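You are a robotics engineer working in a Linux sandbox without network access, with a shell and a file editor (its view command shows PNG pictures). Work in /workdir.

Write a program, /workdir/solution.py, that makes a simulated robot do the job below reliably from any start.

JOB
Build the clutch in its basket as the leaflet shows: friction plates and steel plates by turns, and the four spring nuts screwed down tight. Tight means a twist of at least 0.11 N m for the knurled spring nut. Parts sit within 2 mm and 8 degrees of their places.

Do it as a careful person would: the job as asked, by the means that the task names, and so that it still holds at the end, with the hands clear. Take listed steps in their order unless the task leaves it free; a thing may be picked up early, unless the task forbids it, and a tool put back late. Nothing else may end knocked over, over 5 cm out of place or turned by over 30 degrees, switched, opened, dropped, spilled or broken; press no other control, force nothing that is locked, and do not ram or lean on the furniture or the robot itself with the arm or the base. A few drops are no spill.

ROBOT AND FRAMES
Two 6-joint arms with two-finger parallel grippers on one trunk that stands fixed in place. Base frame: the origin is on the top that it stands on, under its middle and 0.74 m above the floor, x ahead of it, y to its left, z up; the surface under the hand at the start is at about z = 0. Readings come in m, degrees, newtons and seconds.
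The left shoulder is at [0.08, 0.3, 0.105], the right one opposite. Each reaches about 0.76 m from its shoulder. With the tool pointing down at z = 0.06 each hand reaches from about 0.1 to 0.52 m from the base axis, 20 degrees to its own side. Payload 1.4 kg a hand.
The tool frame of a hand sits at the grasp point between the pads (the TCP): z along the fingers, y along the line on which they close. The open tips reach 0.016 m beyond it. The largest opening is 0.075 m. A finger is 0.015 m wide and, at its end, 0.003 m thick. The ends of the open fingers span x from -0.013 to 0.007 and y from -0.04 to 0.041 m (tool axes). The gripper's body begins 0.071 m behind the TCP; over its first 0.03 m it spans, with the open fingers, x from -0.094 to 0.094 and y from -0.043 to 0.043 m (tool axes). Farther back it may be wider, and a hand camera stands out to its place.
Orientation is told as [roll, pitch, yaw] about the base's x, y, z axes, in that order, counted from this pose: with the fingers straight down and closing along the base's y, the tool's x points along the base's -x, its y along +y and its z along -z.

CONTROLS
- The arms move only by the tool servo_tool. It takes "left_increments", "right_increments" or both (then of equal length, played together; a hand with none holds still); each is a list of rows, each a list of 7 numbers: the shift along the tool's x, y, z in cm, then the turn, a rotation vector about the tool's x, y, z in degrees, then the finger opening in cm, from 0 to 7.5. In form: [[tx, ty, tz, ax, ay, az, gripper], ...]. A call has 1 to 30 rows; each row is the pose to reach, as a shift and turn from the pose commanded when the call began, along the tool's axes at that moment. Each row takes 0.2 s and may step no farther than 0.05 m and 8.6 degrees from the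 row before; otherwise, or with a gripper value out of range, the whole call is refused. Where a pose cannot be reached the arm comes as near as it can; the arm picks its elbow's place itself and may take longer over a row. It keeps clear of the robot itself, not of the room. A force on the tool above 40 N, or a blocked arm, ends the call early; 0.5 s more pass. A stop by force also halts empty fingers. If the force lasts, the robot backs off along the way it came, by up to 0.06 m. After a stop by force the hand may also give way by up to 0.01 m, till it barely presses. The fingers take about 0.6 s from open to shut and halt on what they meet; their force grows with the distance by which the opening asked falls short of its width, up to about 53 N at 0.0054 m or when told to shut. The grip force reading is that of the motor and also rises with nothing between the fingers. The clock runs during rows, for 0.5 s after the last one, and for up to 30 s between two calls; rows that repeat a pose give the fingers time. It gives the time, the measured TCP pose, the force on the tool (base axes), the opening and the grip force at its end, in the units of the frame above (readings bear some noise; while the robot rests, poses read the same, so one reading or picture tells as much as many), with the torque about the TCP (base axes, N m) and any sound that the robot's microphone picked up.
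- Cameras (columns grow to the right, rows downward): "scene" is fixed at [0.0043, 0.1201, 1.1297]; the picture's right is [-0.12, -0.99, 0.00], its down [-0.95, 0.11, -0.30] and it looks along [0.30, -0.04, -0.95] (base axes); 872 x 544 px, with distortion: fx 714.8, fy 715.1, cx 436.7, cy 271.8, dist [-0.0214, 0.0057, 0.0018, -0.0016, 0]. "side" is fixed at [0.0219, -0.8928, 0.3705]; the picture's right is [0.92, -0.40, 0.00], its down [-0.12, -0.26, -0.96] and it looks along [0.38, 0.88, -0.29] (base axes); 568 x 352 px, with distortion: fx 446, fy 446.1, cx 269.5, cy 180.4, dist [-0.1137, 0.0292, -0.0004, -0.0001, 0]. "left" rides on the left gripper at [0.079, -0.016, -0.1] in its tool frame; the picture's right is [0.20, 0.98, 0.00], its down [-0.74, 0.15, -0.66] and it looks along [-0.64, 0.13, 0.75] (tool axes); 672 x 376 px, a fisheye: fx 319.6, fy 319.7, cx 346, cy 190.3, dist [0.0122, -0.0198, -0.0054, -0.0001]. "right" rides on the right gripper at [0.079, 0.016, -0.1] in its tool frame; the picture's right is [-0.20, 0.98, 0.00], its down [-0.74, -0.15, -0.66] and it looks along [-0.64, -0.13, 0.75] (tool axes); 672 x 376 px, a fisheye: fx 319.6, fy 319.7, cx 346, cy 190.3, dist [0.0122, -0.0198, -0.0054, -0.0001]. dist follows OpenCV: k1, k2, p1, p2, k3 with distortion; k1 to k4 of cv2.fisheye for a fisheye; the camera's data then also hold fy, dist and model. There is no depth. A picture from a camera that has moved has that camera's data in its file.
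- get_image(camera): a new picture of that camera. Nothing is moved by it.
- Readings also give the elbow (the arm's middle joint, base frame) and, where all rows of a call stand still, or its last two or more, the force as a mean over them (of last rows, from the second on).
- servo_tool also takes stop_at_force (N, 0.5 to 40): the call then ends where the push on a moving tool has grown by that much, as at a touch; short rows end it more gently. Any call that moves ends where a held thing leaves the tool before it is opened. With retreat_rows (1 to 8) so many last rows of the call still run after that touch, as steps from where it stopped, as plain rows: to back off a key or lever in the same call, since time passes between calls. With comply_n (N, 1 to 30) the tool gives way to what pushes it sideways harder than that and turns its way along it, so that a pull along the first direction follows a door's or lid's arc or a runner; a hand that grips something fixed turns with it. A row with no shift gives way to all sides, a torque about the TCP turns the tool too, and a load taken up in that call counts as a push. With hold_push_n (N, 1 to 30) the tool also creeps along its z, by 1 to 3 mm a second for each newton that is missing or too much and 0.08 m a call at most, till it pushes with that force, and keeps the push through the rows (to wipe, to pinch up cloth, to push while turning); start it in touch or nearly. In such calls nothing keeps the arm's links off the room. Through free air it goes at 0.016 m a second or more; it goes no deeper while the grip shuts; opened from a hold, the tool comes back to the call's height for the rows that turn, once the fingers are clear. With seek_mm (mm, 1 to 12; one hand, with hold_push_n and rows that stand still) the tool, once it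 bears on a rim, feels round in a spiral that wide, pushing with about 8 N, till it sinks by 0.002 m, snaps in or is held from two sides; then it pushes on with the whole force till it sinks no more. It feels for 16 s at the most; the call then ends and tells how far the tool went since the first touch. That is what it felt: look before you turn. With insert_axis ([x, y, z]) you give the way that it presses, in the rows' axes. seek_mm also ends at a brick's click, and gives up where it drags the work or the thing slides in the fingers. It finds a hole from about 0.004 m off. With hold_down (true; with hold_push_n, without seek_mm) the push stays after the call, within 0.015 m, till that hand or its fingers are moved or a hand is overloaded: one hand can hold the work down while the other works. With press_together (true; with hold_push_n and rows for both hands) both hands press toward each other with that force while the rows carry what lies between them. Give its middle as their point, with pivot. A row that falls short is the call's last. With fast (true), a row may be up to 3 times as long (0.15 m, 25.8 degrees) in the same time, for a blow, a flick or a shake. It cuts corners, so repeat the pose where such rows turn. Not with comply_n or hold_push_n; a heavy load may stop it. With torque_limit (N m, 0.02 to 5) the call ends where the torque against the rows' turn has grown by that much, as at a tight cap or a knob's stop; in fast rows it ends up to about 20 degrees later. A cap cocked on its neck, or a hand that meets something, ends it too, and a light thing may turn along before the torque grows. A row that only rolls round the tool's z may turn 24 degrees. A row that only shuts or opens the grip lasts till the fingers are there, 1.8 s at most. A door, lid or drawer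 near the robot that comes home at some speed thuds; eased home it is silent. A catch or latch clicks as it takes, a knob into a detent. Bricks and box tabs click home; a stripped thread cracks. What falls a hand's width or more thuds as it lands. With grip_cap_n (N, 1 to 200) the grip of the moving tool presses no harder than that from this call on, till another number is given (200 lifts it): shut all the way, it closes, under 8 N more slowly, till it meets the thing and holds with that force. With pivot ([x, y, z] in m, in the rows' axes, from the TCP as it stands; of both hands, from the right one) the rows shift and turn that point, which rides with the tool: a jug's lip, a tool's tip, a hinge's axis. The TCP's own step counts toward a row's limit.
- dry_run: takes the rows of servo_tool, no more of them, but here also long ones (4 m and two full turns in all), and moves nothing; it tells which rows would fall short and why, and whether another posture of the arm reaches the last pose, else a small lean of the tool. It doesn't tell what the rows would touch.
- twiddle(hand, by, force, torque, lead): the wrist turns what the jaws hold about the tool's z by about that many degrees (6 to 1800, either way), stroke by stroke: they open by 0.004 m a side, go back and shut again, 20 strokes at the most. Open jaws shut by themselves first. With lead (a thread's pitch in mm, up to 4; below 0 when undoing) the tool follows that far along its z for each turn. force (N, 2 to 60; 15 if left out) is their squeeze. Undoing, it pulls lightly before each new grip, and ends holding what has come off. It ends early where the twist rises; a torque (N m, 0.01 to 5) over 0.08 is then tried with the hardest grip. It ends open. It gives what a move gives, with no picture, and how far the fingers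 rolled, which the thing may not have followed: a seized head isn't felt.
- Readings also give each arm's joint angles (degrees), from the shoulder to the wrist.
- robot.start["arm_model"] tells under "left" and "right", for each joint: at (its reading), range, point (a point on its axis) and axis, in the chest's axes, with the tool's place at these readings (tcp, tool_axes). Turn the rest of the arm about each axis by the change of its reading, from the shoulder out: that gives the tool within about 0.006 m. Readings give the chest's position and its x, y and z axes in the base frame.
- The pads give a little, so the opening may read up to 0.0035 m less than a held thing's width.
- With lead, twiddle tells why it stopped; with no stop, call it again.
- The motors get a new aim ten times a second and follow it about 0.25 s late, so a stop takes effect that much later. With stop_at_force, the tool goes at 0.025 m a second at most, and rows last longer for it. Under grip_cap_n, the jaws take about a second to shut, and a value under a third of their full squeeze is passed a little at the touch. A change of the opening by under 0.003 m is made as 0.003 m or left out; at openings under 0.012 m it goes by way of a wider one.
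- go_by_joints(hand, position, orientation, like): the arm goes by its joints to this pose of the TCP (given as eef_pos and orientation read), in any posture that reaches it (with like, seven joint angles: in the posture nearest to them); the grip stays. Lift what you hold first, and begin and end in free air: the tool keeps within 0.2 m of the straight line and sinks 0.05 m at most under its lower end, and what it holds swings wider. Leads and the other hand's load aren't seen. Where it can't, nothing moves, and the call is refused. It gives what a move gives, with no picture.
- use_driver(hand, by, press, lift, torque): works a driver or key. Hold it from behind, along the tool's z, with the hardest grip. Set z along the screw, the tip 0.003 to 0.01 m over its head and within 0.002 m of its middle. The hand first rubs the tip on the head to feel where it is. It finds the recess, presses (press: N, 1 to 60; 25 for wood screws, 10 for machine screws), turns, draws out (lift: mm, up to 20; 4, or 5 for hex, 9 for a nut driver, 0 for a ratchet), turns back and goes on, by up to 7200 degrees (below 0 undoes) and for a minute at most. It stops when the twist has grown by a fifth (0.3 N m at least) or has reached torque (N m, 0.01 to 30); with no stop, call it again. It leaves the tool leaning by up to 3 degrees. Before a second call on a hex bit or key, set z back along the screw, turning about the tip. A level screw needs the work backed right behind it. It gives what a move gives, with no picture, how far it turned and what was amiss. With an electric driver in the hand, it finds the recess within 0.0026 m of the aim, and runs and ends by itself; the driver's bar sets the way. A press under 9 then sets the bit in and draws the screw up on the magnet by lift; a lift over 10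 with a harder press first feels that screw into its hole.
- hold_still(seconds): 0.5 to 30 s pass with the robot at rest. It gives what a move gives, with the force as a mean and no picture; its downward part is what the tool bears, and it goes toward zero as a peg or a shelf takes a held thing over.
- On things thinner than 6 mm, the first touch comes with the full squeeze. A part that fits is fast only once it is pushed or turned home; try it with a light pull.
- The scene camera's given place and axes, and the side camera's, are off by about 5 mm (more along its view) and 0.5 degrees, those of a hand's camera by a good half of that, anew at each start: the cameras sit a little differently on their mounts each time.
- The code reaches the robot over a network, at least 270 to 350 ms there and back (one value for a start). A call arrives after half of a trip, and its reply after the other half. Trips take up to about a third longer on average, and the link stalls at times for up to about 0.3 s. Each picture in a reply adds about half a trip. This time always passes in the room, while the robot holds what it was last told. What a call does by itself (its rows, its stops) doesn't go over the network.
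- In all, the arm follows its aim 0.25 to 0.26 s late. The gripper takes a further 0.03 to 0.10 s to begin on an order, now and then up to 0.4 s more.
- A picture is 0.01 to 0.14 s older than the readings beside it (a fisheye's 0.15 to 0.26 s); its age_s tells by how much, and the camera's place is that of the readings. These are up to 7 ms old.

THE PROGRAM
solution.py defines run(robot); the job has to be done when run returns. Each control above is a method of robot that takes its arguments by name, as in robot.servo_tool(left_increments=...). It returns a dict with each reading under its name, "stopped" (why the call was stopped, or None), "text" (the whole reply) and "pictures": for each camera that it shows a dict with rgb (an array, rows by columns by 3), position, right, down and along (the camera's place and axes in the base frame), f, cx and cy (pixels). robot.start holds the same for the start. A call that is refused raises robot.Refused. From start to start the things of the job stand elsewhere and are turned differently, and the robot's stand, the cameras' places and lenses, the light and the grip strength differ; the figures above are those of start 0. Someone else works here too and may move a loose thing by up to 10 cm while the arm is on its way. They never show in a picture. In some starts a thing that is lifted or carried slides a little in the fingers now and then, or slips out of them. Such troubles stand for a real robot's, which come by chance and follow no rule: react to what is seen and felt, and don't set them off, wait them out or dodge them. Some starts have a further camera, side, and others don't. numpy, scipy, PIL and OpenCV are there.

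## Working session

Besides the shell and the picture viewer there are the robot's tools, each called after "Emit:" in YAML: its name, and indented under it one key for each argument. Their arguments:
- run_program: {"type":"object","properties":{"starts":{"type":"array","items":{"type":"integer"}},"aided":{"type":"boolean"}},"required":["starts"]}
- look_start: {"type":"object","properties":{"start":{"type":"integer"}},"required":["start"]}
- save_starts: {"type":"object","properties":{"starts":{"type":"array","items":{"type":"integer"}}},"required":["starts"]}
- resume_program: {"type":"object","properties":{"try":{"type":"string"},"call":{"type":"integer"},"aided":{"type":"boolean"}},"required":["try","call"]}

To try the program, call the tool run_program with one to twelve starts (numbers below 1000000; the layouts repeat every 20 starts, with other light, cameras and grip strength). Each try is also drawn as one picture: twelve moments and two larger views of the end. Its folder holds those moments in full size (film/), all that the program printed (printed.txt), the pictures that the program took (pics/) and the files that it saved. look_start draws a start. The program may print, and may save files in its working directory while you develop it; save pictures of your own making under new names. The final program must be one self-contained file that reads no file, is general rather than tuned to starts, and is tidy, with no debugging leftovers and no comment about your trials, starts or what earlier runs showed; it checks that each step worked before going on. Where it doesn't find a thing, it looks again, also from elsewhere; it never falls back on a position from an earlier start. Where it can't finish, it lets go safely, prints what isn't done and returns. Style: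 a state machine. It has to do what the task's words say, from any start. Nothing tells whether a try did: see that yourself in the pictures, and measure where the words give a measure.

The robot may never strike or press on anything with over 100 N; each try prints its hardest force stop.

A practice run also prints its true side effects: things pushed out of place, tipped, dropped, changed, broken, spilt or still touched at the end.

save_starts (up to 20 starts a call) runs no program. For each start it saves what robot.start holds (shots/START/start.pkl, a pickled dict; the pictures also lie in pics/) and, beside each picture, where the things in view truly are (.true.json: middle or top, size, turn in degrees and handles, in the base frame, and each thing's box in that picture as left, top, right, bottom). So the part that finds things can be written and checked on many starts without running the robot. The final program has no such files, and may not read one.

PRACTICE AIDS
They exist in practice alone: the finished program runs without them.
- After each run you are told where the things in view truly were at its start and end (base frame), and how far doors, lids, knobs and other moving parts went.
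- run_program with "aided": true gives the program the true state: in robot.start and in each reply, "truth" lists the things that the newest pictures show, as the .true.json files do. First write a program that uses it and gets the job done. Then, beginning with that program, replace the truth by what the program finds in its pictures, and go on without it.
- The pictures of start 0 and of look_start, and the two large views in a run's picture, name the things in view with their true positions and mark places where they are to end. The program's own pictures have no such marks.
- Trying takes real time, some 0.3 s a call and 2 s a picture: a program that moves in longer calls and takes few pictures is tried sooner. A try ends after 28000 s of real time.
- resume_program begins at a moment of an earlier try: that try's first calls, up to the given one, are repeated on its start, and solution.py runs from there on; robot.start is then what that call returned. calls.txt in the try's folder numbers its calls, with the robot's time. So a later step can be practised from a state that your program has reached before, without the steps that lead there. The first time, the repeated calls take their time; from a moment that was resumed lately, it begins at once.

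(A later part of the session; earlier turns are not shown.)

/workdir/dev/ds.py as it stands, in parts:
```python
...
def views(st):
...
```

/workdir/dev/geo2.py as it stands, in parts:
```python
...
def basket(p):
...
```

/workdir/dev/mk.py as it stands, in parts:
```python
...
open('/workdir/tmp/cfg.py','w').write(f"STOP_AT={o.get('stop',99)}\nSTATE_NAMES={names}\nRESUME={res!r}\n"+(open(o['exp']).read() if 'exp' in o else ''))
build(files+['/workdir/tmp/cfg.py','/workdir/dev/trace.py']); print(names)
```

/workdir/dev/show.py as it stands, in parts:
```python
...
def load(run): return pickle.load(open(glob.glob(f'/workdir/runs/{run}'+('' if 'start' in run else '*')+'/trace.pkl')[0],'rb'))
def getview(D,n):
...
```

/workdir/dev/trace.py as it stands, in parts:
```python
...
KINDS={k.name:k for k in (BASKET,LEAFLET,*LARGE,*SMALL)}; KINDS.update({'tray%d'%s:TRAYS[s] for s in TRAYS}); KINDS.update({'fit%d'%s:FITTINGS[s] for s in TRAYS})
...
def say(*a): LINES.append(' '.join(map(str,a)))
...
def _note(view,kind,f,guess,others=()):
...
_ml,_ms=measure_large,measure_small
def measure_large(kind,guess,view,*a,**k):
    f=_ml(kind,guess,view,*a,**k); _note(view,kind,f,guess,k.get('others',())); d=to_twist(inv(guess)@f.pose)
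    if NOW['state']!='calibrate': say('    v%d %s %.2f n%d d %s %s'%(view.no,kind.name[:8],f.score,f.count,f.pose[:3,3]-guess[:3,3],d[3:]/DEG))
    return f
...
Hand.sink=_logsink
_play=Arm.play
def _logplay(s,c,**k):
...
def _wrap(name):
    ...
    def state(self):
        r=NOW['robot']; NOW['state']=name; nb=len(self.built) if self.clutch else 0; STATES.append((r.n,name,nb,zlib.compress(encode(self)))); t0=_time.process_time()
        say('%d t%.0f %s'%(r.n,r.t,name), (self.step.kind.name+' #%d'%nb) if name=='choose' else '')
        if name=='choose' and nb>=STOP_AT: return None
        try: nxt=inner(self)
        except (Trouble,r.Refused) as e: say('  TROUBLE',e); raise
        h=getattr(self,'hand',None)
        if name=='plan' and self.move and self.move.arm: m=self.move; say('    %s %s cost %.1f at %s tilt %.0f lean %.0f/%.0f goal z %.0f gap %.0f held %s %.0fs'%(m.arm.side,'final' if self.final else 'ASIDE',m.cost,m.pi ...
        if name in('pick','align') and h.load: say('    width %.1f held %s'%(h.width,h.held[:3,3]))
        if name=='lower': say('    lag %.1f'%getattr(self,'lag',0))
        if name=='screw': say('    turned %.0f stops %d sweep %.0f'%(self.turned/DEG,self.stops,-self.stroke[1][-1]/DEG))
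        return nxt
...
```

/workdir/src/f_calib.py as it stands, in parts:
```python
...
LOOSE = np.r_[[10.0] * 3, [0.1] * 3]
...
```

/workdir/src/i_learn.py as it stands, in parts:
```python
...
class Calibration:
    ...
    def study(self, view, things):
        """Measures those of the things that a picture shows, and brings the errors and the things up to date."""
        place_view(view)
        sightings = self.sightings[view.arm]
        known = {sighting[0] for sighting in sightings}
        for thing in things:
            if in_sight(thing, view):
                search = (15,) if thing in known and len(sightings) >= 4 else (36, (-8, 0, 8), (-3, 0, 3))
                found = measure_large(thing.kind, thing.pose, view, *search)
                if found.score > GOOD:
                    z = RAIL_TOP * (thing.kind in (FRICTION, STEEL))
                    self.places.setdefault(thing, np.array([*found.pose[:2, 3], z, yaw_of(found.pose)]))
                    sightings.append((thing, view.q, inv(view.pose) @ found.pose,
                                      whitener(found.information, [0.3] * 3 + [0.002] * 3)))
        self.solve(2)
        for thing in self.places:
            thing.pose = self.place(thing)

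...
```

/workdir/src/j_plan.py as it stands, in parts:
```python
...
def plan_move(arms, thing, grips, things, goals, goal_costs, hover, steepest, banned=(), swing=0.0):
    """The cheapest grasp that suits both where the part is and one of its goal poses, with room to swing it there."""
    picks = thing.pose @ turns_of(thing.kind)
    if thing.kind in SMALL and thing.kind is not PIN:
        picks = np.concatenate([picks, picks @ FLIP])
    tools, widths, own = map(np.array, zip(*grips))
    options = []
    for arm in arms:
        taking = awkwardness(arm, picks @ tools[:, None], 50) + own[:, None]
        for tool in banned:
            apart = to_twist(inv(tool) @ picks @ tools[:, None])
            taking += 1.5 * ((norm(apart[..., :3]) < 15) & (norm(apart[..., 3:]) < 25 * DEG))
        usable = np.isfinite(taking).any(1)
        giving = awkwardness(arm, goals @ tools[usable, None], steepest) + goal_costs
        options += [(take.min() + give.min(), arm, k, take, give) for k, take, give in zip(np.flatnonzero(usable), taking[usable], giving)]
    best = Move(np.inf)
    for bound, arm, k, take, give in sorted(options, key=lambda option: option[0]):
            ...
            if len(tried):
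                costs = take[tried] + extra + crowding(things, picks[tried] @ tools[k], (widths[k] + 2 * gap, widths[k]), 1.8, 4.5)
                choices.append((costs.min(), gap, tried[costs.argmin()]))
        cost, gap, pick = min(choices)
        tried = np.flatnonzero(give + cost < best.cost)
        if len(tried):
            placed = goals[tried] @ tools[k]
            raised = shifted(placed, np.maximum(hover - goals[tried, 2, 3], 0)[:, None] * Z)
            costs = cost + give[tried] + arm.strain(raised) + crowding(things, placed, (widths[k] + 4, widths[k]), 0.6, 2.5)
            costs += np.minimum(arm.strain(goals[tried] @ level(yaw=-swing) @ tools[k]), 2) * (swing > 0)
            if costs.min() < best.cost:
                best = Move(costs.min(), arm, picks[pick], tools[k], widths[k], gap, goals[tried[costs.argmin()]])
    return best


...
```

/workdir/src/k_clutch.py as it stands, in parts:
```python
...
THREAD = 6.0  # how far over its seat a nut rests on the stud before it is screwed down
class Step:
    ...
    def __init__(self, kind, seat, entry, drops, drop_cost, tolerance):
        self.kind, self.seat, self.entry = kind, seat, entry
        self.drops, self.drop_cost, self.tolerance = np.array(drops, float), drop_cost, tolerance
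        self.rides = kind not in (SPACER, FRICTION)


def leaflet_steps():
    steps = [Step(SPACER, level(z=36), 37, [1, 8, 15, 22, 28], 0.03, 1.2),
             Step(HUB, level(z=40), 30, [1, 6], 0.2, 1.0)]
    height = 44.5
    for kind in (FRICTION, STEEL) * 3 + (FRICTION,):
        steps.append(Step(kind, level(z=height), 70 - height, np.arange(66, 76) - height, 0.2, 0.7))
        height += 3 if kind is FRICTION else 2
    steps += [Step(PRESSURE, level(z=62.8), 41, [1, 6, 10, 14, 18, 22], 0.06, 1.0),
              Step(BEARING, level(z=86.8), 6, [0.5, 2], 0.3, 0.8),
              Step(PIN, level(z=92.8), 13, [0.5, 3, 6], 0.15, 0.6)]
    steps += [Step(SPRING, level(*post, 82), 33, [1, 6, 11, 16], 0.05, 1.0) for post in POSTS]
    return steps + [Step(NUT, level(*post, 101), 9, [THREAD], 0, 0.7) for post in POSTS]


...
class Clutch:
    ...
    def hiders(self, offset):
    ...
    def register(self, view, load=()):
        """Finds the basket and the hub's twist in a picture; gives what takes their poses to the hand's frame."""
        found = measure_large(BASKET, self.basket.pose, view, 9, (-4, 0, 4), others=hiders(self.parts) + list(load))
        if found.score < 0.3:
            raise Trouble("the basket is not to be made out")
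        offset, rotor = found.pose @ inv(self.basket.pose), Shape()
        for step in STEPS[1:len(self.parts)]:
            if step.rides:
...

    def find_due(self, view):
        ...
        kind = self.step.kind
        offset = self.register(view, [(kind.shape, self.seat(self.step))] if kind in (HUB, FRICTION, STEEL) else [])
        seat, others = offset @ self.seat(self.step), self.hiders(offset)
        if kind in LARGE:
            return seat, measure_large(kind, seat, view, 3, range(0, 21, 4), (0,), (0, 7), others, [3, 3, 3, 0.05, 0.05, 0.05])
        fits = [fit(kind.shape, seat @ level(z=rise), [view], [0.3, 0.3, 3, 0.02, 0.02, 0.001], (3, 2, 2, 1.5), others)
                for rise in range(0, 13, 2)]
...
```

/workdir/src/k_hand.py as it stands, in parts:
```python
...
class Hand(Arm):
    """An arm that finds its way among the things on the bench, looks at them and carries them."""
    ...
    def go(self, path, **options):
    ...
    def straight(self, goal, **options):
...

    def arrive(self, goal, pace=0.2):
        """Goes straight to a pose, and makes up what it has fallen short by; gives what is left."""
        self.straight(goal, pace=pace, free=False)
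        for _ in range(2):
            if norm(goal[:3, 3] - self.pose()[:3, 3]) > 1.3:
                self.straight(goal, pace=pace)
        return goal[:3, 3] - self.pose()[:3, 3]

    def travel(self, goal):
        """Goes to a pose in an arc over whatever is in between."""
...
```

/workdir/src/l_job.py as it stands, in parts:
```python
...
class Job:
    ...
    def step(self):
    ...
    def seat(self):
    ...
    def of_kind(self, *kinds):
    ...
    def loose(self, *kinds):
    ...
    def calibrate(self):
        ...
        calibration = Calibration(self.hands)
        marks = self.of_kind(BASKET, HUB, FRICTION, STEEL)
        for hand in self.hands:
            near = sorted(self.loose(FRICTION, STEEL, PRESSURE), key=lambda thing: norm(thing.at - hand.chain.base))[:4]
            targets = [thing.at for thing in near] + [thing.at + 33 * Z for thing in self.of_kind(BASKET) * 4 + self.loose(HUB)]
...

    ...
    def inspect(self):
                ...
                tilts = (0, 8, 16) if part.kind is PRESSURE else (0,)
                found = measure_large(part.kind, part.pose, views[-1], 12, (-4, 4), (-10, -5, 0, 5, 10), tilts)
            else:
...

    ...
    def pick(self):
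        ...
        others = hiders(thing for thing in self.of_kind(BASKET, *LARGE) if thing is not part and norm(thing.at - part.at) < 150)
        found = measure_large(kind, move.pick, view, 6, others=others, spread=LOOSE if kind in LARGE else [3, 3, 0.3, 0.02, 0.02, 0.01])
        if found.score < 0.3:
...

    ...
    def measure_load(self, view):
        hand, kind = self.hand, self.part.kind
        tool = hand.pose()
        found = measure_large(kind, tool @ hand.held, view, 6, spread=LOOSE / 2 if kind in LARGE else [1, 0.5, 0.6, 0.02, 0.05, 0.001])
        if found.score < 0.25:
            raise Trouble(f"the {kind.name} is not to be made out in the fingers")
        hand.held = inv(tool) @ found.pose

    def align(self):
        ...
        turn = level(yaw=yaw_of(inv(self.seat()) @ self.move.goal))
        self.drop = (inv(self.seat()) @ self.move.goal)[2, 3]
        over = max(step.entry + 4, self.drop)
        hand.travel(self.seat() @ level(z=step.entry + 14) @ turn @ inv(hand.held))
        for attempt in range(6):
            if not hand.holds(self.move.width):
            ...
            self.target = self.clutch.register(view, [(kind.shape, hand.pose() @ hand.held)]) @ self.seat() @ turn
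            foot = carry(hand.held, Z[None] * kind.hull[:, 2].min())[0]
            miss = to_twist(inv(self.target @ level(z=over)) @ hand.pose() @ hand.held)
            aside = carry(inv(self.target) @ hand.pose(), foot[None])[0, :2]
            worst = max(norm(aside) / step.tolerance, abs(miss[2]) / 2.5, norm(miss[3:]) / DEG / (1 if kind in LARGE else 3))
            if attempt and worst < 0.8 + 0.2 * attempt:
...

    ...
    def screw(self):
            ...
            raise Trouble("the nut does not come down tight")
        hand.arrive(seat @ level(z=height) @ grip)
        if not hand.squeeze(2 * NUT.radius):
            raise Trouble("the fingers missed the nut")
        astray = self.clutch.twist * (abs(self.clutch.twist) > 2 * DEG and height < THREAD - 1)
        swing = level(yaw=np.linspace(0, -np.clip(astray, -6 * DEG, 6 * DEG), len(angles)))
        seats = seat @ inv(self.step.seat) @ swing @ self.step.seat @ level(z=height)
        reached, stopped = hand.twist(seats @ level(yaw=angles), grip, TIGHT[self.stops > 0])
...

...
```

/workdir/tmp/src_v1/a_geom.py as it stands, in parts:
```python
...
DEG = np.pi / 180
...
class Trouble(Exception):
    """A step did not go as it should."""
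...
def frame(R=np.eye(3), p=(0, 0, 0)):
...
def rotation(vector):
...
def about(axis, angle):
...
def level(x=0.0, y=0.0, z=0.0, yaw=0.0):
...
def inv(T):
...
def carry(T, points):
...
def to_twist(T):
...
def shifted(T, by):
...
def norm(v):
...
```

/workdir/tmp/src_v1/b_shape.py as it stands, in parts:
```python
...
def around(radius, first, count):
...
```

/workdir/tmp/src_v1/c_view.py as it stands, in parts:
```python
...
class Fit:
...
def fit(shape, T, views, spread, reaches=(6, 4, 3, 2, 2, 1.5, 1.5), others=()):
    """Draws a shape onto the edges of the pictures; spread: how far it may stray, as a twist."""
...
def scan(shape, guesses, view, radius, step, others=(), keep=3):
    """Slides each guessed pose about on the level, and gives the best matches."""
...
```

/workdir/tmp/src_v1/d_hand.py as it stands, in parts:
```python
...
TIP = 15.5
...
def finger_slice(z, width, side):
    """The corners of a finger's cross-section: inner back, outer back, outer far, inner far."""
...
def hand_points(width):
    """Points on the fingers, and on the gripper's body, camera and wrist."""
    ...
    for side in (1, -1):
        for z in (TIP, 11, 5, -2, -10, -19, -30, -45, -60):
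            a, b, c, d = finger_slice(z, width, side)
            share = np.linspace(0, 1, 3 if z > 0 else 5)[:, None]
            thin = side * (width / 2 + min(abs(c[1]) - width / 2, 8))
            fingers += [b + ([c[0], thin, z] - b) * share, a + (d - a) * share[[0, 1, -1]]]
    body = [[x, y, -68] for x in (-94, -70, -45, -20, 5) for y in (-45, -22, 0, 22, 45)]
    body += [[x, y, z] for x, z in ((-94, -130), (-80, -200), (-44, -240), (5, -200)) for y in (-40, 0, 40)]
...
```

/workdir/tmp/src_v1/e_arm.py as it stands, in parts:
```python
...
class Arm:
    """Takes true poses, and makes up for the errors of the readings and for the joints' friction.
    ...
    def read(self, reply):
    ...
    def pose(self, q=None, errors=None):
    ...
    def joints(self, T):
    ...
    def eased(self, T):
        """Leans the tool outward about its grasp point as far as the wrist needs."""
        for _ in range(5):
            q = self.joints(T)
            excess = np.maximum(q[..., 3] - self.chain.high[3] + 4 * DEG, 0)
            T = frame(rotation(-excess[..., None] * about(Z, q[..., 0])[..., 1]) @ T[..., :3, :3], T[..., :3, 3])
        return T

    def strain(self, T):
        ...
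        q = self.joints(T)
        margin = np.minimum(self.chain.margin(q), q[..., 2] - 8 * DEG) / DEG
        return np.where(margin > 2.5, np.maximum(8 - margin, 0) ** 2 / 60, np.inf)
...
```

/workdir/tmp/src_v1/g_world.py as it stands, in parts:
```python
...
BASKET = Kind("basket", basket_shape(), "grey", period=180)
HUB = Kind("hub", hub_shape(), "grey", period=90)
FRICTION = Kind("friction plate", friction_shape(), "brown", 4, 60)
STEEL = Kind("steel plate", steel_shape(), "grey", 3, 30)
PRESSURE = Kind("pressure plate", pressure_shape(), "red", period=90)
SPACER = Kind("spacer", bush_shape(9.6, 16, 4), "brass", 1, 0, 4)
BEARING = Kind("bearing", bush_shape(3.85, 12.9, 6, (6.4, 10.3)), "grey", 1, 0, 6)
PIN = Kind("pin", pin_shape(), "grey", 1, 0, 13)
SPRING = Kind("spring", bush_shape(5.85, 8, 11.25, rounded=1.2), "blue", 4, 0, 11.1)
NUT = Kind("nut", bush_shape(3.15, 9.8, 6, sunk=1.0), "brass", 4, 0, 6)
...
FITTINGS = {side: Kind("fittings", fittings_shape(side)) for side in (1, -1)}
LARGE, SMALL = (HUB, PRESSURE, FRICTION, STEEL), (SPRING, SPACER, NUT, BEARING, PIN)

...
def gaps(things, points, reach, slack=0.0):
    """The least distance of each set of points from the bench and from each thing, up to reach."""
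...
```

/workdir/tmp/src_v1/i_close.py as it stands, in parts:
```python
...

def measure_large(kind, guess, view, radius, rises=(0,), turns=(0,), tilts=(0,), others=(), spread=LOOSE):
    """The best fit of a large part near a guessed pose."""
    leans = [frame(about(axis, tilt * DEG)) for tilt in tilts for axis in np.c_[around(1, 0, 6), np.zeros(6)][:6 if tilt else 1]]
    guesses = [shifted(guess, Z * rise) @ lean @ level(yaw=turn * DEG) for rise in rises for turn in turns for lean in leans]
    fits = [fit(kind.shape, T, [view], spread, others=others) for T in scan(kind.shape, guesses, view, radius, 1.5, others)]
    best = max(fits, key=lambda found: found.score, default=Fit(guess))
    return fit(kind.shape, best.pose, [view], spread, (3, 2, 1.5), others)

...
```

```bash
cd /workdir; grep "choose\|TROUBLE" runs/021_start0/trace.txt | cut -c1-80; awk '$1>=1000 && $1<=1022' runs/021_start0/moves.txt | cut -c1-150
```

```text
50 t131 choose spacer #1
86 t225 choose hub #2
114 t293 choose friction plate #3
152 t377 choose steel plate #4
180 t447 choose friction plate #5
212 t521 choose steel plate #6
239 t589 choose friction plate #7
263 t648 choose steel plate #8
290 t718 choose friction plate #9
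320 t790 choose pressure plate #10
352 t876 choose bearing #11
  TROUBLE the bearing does not go in
  TROUBLE the bearing does not go in
  TROUBLE the bearing does not go in
419 t1057 choose bearing #11
462 t1160 choose pin #12
510 t1277 choose spring #13
535 t1340 choose spring #14
567 t1419 choose spring #15
604 t1504 choose spring #16
640 t1592 choose nut #17
801 t2059 choose nut #18
972 t2547 choose nut #19
  TROUBLE the nut is not where it was
985 t2582 choose nut #19
1165 t3077 choose nut #20
1000 t2629.0 pick servo l r4 g0.00 [ 94.9 -84.4  21.5] [-3.0, -9.6, -152.6] w 18.5 ff 53 F [-0.1, 1.2, 0.1] M [0.01, -0.04, -0.02]  LAG [-1.7  0.6 -2.
1001 t2631.8 pick servo l r10 g0.00 [ 96.6 -84.3  52.7] [-3.2, -9.7, -152.5] w 18.5 ff 53 F [-1.3, 0.7, -2.8] M [-0.01, -0.02, 0.01]  LAG [ 0.1 -2.2  
1002 t2638.2 align servo l r27 g0.00 [337.   49.4 145.5] [0.3, -6.5, -40.8] w 18.5 ff 53 F [2.6, -2.0, 0.8] M [0.0, 0.01, -0.05]  LAG [0.9 1.3 3.1] q 
1003 t2640.2 align servo l r6 g0.00 [336.7  48.9 136.5] [0.2, -6.4, -40.7] w 18.5 ff 53 F [3.6, -2.6, 1.8] M [0.03, 0.0, 0.0]  LAG [-0.1  0.2  2. ] q 
1005 t2643.7 align servo l r9 g0.00 [336.8  50.6 124.6] [-0.1, -6.7, -40.5] w 18.5 ff 53 F [3.6, -4.0, 1.2] M [0.07, 0.03, 0.04]  LAG [0.5 0.5 2.9] q 
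1007 t2646.1 align servo l r4 g0.00 [338.3  50.  131.8] [0.0, -7.4, -40.6] w 18.5 ff 53 F [1.8, -2.4, -0.3] M [-0.01, 0.01, 0.03]  LAG [1.1 1.5 4.5] q
1008 t2648.4 align servo l r7 g0.00 [336.7  50.8 123.9] [0.0, -7.3, -40.7] w 18.5 ff 53 F [3.9, -4.1, 2.0] M [0.02, 0.02, 0.03]  LAG [1.2 0.2 3.4] q [
1009 t2650.0 align servo l r4 g0.00 [338.4  50.9 131.6] [0.0, -7.6, -40.6] w 18.5 ff 53 F [-3.7, 3.8, -2.2] M [-0.01, -0.06, 0.04]  LAG [ 1.4 -0.3 -0.
1010 t2652.3 align servo l r7 g0.00 [337.7  49.9 125.9] [0.0, -7.4, -40.8] w 18.5 ff 53 F [0.3, 1.4, 1.0] M [0.07, 0.0, 0.01]  LAG [ 0.  -0.4 -4.6] q 
1011 t2654.0 align servo l r4 g0.00 [338.7  50.4 131.7] [-0.1, -7.3, -40.6] w 18.5 ff 54 F [-3.6, 2.9, -1.7] M [0.0, -0.02, 0.01]  LAG [ 1.1  0.7 -1.7
1012 t2656.2 align servo l r7 g0.00 [337.9  50.7 123.1] [0.1, -7.1, -40.7] w 18.5 ff 53 F [3.5, -3.0, 0.9] M [-0.05, 0.04, 0.02]  LAG [0.1 0.1 3.5] q 
1014 t2659.7 catch_thread servo l r9 g0.00 [336.9  50.  117.2] [0.0, -7.2, -40.5] w 18.5 ff 53 F [3.1, -2.3, 1.7] M [0.13, 0.1, -0.04]  LAG [ 0.7 -0.1
1016 t2666.9 catch_thread servo l r20 g0.00 [335.4  52.  117.4] [-3.4, -11.4, -140.2] w 18.5 ff 52 F [0.9, -1.3, -0.2] M [0.06, 0.01, 0.01]  LAG [ 0.5
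1017 t2668.6 catch_thread servo l r4 g0.00 [335.1  52.8 117.5] [-2.6, -11.5, -140.3] w 18.5 ff 53 F [4.4, -3.5, 2.9] M [0.21, 0.07, 0.02]  LAG [ 1.5 -
1018 t2670.9 release servo l r6 g2.36 [335.6  52.3 117.6] [-2.1, -11.5, -140.4] w 23.4 ff 0 F [1.8, -3.2, 1.2] M [0.04, 0.03, 0.02]  LAG [1.  0.3 2.4]
1019 t2673.5 release servo l r9 g2.36 [340.2  55.7 138.9] [3.7, -11.0, -141.3] w 23.4 ff 0 F [2.4, -3.0, 2.0] M [0.02, 0.02, -0.02]  LAG [1.1 0.6 2.8]
1020 t2675.2 reach_nut servo l r4 g2.65 [340.8  54.5 148.5] [3.8, -11.0, -141.3] w 26.4 ff 0 F [-3.3, 3.3, -2.5] M [0.01, -0.04, 0.03]  LAG [ 0.9  0.1
1021 t2681.9 reach_nut servo l r29 g2.65 [338.5  49.6 146.9] [-0.5, -10.3, 35.1] w 26.4 ff 0 F [-3.9, 1.8, -1.6] M [0.01, 0.04, 0.01]  LAG [ 2.2 -0.7 
1022 t2684.0 reach_nut servo l r6 g2.65 [336.9  48.8 138. ] [0.8, -10.0, 34.6] w 26.4 ff 0 F [1.3, -0.5, 1.4] M [0.01, 0.04, 0.0]  LAG [-0.2 -0.2 -5.5
```

```bash
cd /workdir; cp -r src tmp/src_v2; python3 - <<'E'
import re
def sub(f,a,b,n=1):
    s=open('src/'+f).read(); assert s.count(a)>=1,(f,a); assert n!=1 or s.count(a)==1,(f,a,s.count(a)); open('src/'+f,'w').write(s.replace(a,b))
sub('e_arm.py','''as far as the wrist needs."""
        for _ in range(5):
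            q = self.joints(T)
            excess = np.maximum(q[..., 3] - self.chain.high[3] + 4 * DEG, 0)
''','''as far as the wrist and the elbow need."""
        for _ in range(6):
            q = self.joints(T)
            excess = np.maximum(q[..., 3] - self.chain.high[3] + 4 * DEG, 0.3 * (28 * DEG - q[..., 2])).clip(0)
''')
sub('e_arm.py',"q[..., 2] - 8 * DEG) / DEG","0.4 * (q[..., 2] - 24 * DEG)) / DEG")
sub('d_hand.py','''(TIP, 11, 5, -2, -10, -19, -30, -45, -60):
            a, b, c, d = finger_slice(z, width, side)
            share = np.linspace(0, 1, 3 if z > 0 else 5)[:, None]
            thin = side * (width / 2 + min(abs(c[1]) - width / 2, 8))
            fingers += [b + ([c[0], thin, z] - b) * share, a + (d - a) * share[[0, 1, -1]]]
''','''(TIP, 11, 5, -2, -8, -14, -20, -30, -45, -60):
            a, b, c, d = finger_slice(z, width, side)
            share = np.linspace(0, 1, 3 if z > 8 else 5 if z > -5 else 7)[:, None]
            fingers += [b + (c - b) * share, a + (d - a) * share[[0, 1, -1]]]
''')
sub('g_world.py','''LARGE, SMALL = (HUB, PRESSURE, FRICTION, STEEL), (SPRING, SPACER, NUT, BEARING, PIN)''','''PLATES = FRICTION, STEEL
LARGE, SMALL = (HUB, PRESSURE, *PLATES), (SPRING, SPACER, NUT, BEARING, PIN)''')
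for f in ('h_scene.py','i_learn.py'): sub(f,'in (FRICTION, STEEL)','in PLATES')
sub('i_close.py','''def measure_large(kind, guess, view, radius, rises=(0,), turns=(0,), tilts=(0,), others=(), spread=LOOSE):
    """The best fit of a large part near a guessed pose."""
    leans = [frame(about(axis, tilt * DEG)) for tilt in tilts for axis in np.c_[around(1, 0, 6), np.zeros(6)][:6 if tilt else 1]]
    guesses = [shifted(guess, Z * rise) @ lean @ level(yaw=turn * DEG) for rise in rises for turn in turns for lean in leans]
    fits = [fit(kind.shape, T, [view], spread, others=others) for T in scan(kind.shape, guesses, view, radius, 1.5, others)]
    best = max(fits, key=lambda found: found.score, default=Fit(guess))
''','''def varied(T, rises=(0,), turns=(0,), tilts=(0,)):
    """Poses near one; the angles are in degrees."""
    leans = [frame(about(axis, tilt * DEG)) for tilt in tilts for axis in np.c_[around(1, 0, 6), np.zeros(6)][:6 if tilt else 1]]
    return [shifted(T, Z * rise) @ lean @ level(yaw=turn * DEG) for rise in rises for turn in turns for lean in leans]


def measure_large(kind, guesses, view, radius, others=(), spread=LOOSE):
    """The best fit of a part near some guessed poses."""
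    fits = [fit(kind.shape, T, [view], spread, others=others) for T in scan(kind.shape, guesses, view, radius, 1.5, others)]
    best = max(fits, key=lambda found: found.score, default=Fit(guesses[0]))
''')
sub('i_learn.py','''                search = (15,) if thing in known and len(sightings) >= 4 else (36, (-8, 0, 8), (-3, 0, 3))
                found = measure_large(thing.kind, thing.pose, view, *search)
''','''                if thing in known and len(sightings) >= 4:
                    found = measure_large(thing.kind, [thing.pose], view, 15)
                else:
                    found = measure_large(thing.kind, varied(thing.pose, (-8, 0, 8), (-3, 0, 3)), view, 36)
''')
sub('k_clutch.py',"measure_large(BASKET, self.basket.pose, view, 9, (-4, 0, 4), others=hiders(self.parts) + list(load))","measure_large(BASKET, varied(self.basket.pose, (-4, 0, 4)), view, 9, hiders(self.parts) + list(load))")
sub('k_clutch.py',"np.arange(66, 76) - height, 0.2, 0.7))","np.arange(70, 80) - height, 0.1, 0.8))")
sub('k_clutch.py',"if kind in (HUB, FRICTION, STEEL) else","if kind in (HUB, *PLATES) else")
sub('k_clutch.py','''            return seat, measure_large(kind, seat, view, 3, range(0, 21, 4), (0,), (0, 7), others, [3, 3, 3, 0.05, 0.05, 0.05])
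''','''            turns = np.arange(-kind.period / 2, kind.period / 2, 5 * DEG) / DEG
            guesses = varied(seat, range(0, self.step.highest, 4), (0,), (0, 7, 14)) + varied(seat, [self.step.highest], turns)
            return seat, measure_large(kind, guesses, view, 3, others, [3, 3, 3, 0.05, 0.05, 0.05])
''')
sub('k_clutch.py','''        self.rides = kind not in (SPACER, FRICTION)
''','''        self.rides = kind not in (SPACER, FRICTION)
        self.highest = int(entry - 4 * (kind is STEEL))
''')
sub('j_plan.py','''    options = []
    for arm in arms:
        taking''','''    room = (1.8, 5.0) if thing.kind in PLATES else (0.6, 2.5)
    options = []
    for arm in arms:
        taking''')
sub('j_plan.py',"(widths[k] + 4, widths[k]), 0.6, 2.5)","(widths[k] + 4, widths[k]), *room)")
sub('k_hand.py','''    def arrive(self, goal, pace=0.2):
        """Goes straight to a pose, and makes up what it has fallen short by; gives what is left."""
        self.straight(goal, pace=pace, free=False)
        for _ in range(2):
            if norm(goal[:3, 3] - self.pose()[:3, 3]) > 1.3:
                self.straight(goal, pace=pace)
        return goal[:3, 3] - self.pose()[:3, 3]
''','''    def arrive(self, goal, tolerance=1.3):
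        """Goes straight to a pose; if it comes to rest beside it, it backs off and comes again, aiming off by that much."""
        aim = goal
        for attempt in range(4):
            if attempt:
                self.straight(aim @ frame(p=-12 * Z), pace=0.4, rest=0)
            run_up = norm(aim[:3, 3] - self.pose()[:3, 3]) > 6 or attempt
            self.straight(aim, pace=0.2, free=False)
            miss = goal[:3, 3] - self.pose()[:3, 3]
            if norm(miss) < tolerance + 0.3 * attempt:
                return
            aim = shifted(aim, np.clip(miss, -3, 3) * (0.8 if run_up else 0))
''')
sub('l_job.py',"measure_large(part.kind, part.pose, views[-1], 12, (-4, 4), (-10, -5, 0, 5, 10), tilts)","measure_large(part.kind, varied(part.pose, (-4, 4), (-10, -5, 0, 5, 10), tilts), views[-1], 12)")
sub('l_job.py',"measure_large(kind, move.pick, view, 6, others=others, spread=LOOSE","measure_large(kind, [move.pick], view, 6, others, LOOSE")
sub('l_job.py','''        hand, kind = self.hand, self.part.kind
        tool = hand.pose()
        found = measure_large(kind, tool @ hand.held, view, 6, spread=LOOSE / 2 if kind in LARGE else [1, 0.5, 0.6, 0.02, 0.05, 0.001])
        if found.score < 0.25:
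            raise Trouble(f"the {kind.name} is not to be made out in the fingers")
        hand.held = inv(tool) @ found.pose
''','''        """Finds how the part sits in the fingers; it may have slid or swung between them."""
        hand, kind = self.hand, self.part.kind
        tool, pinch = hand.pose(), frame(p=(TIP - 4) * Z)
        spread = LOOSE / 2 if kind in LARGE else [1, 0.5, 0.6, 0.02, 0.05, 0.001]
        rolls, yaws = ((-5, 0, 5), (-5, -2.5, 0, 2.5, 5)) if kind in PLATES else ((0,), (0,))
        swings = np.array([[roll, pitch, yaw] for roll in rolls for pitch in range(-15, 16, 5) for yaw in yaws]) * DEG
        found = measure_large(kind, [tool @ hand.held], view, 6, (), spread)
        swung = measure_large(kind, tool @ pinch @ frame(rotation(swings)) @ inv(pinch) @ hand.held, view, 6, (), spread)
        found = swung if swung.score > found.score + 0.05 else found
        if found.score < 0.25:
            raise Trouble(f"the {kind.name} is not to be made out in the fingers")
        hand.held = inv(tool) @ found.pose

    def lowest_drop(self, turn):
        """The least height over its seat at which the fingers have room to let the part go."""
        heights = (inv(self.seat()) @ self.move.goal)[2, 3] + np.arange(0, 9, 0.5)
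        tools = self.seat() @ level(z=heights) @ turn @ inv(self.hand.held)
        fingers = carry(tools, hand_points(self.move.width + 4)[0])
        return heights[gaps(self.built, fingers, 2.0 if self.part.kind in PLATES else 0.5).min(0).argmax()]
''')
sub('l_job.py','''        self.drop = (inv(self.seat()) @ self.move.goal)[2, 3]
        over = max(step.entry + 4, self.drop)
        hand.travel(self.seat() @ level(z=step.entry + 14) @ turn @ inv(hand.held))
''','''        hand.travel(self.seat() @ level(z=step.entry + 16) @ turn @ inv(hand.held))
''')
sub('l_job.py','''            foot = carry(''','''            self.drop = self.lowest_drop(turn)
            over = max(step.entry + 4, self.drop)
            foot = carry(''')
sub('l_job.py',"norm(miss[3:]) / DEG / (1 if kind in LARGE else 3))","norm(miss[3:5]) / (2.5 * DEG), abs(miss[5]) / DEG * (kind in LARGE))")
sub('l_job.py',"        hand.arrive(seat @ level(z=height) @ grip)","        hand.arrive(seat @ level(z=height) @ grip, 2.2)")
sub('l_job.py','''        astray = self.clutch.twist * (abs(self.clutch.twist) > 2 * DEG and height < THREAD - 1)
        swing = level(yaw=np.linspace(0, -np.clip(astray, -6 * DEG, 6 * DEG), len(angles)))
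''','''        astray = self.clutch.twist * (abs(self.clutch.twist) > 2.5 * DEG and height < THREAD - 1)
        swing = level(yaw=np.linspace(0, -np.clip(2 * astray, -9 * DEG, 9 * DEG), len(angles)))
''')
sub('l_job.py',"self.loose(FRICTION, STEEL, PRESSURE)","self.loose(PRESSURE, *PLATES)")
sub('l_job.py',"self.of_kind(BASKET, HUB, FRICTION, STEEL)","self.of_kind(BASKET, HUB, *PLATES)")
s=open('dev/trace.py').read()
s=s.replace("def measure_large(kind,guess,view,*a,**k):\n    f=_ml(kind,guess,view,*a,**k); _note(view,kind,f,guess,k.get('others',()))","def measure_large(kind,guesses,view,radius,others=(),spread=LOOSE):\n    guess=guesses[len(guesses)//2]; f=_ml(kind,guesses,view,radius,others,spread); _note(view,kind,f,guess,others)")
s=s.replace("_play=Arm.play","""_arrive=Hand.arrive
def _logarrive(s,goal,*a):
    n=NOW['robot'].n; _arrive(s,goal,*a); say('    arrive',(NOW['robot'].n-n+1)//2,s.pose()[:3,3]-goal[:3,3])
Hand.arrive=_logarrive
_play=Arm.play""")
s=s.replace("say('    lag %.1f'%getattr(self,'lag',0))","say('    lag %.1f drop %.1f'%(getattr(self,'lag',0),self.drop))")
open('dev/trace.py','w').write(s)
E
cat > tmp/t6.py <<'E'
import sys; sys.path[:0]=['/workdir/dev','/workdir/src']
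from show import *
import time
for run in sys.argv[1:]:
    D=load(run)
    last=-1
    for no,k,T,sc,guess,oth in D['fits']:
        V=D['views'][no]
        if V['state']=='align' and k!='basket' and no!=last:
            last=no
            if k in('nut','spring') and no%3: continue
            v=getview(D,no); tool=v.pose@inv(v.eye); kind=KINDS[k]; held=inv(tool)@guess; t=time.time()
            pinch=frame(p=(TIP-4)*Z); spread = LOOSE / 2 if kind in LARGE else [1, 0.5, 0.6, 0.02, 0.05, 0.001]
            rolls, yaws = ((-5, 0, 5), (-5, -2.5, 0, 2.5, 5)) if kind in PLATES else ((0,), (0,))
            swings = np.array([[roll, pitch, yaw] for roll in rolls for pitch in range(-15, 16, 5) for yaw in yaws]) * DEG
            f=measure_large(kind, tool @ pinch @ frame(rotation(swings)) @ inv(pinch) @ held, v, 6, (), spread)
            d=to_twist(inv(pinch)@inv(tool)@f.pose@inv(T)@tool@pinch)
            if abs(f.score-sc)>0.03 or norm(d[3:])>3*DEG: print(run,no,k,'%.2f -> %.2f'%(sc,f.score),d[:3].round(1),(d[3:]/DEG).round(1),'%.1fs'%(time.time()-t))
E
python3 tmp/t6.py 021_start5 021_start8 021_start0
```

```text
021_start5 36 friction plate 0.36 -> 0.66 [ 3.2 -0.7 -1.6] [5.6 7.5 3.2] 0.3s
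021_start5 37 friction plate 0.37 -> 0.63 [ 2.7 -0.3  0.7] [4.5 8.4 3. ] 0.3s
021_start5 38 friction plate 0.37 -> 0.64 [ 2.6 -0.5  0.3] [4.4 8.  2.9] 0.3s
021_start5 39 friction plate 0.40 -> 0.64 [ 1.1 -0.6  0.4] [4.4 8.8 1.5] 0.3s
021_start5 40 friction plate 0.37 -> 0.66 [ 0.2 -0.5  1.8] [4.1 8.7 0.5] 0.3s
021_start5 41 friction plate 0.37 -> 0.65 [-0.  -0.7 -0. ] [6.  5.9 0.6] 0.3s
021_start5 55 friction plate 0.60 -> 0.70 [3.6 0.4 1. ] [-1.   0.1  4.3] 0.2s
021_start5 56 friction plate 0.54 -> 0.64 [4.7 0.6 0.5] [-0.7 -0.3  5.2] 0.2s
021_start5 57 friction plate 0.56 -> 0.63 [3.9 0.4 0.5] [-0.7 -0.2  4.4] 0.3s
021_start5 58 friction plate 0.54 -> 0.61 [3.9 0.3 0.5] [-0.7  0.   4.4] 0.2s
021_start0 49 friction plate 0.57 -> 0.66 [2.3 0.2 0.3] [-0.4  0.   2.7] 0.3s
021_start0 109 pin 0.41 -> 0.45 [-5.2  0.1  2.1] [-0.2 17.7 -0. ] 0.1s
021_start0 110 pin 0.60 -> 0.47 [14.9 -3.6  1.5] [ 0.3 -6.7 -0. ] 0.1s
021_start0 111 pin 0.68 -> 0.49 [ 0.9 -0.6 -0.2] [-0.2 11.9  0.1] 0.1s
021_start0 117 spring 0.53 -> 0.67 [0.7 0.  0.9] [ -0.5 -17.8   0. ] 0.0s
021_start0 132 spring 0.61 -> 0.74 [ 0.4  0.  -0.4] [ 0.9 -4.9 -0.2] 0.0s
021_start0 171 nut 0.71 -> 0.77 [ 0.5 -0.1 -0.6] [ 0.2  0.5 -0.1] 0.1s
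```

```bash
cd /workdir; sed -i 's/for pitch in range(-15, 16, 5)/for pitch in range(-20, 21, 5)/' src/l_job.py; python3 dev/mk.py stop=17
```

```text
['align', 'calibrate', 'catch_thread', 'check', 'choose', 'finish', 'give_up', 'inspect', 'lower', 'pick', 'plan', 'reach_nut', 'recover', 'release', 'screw', 'set_aside', 'set_out', 'survey']
```

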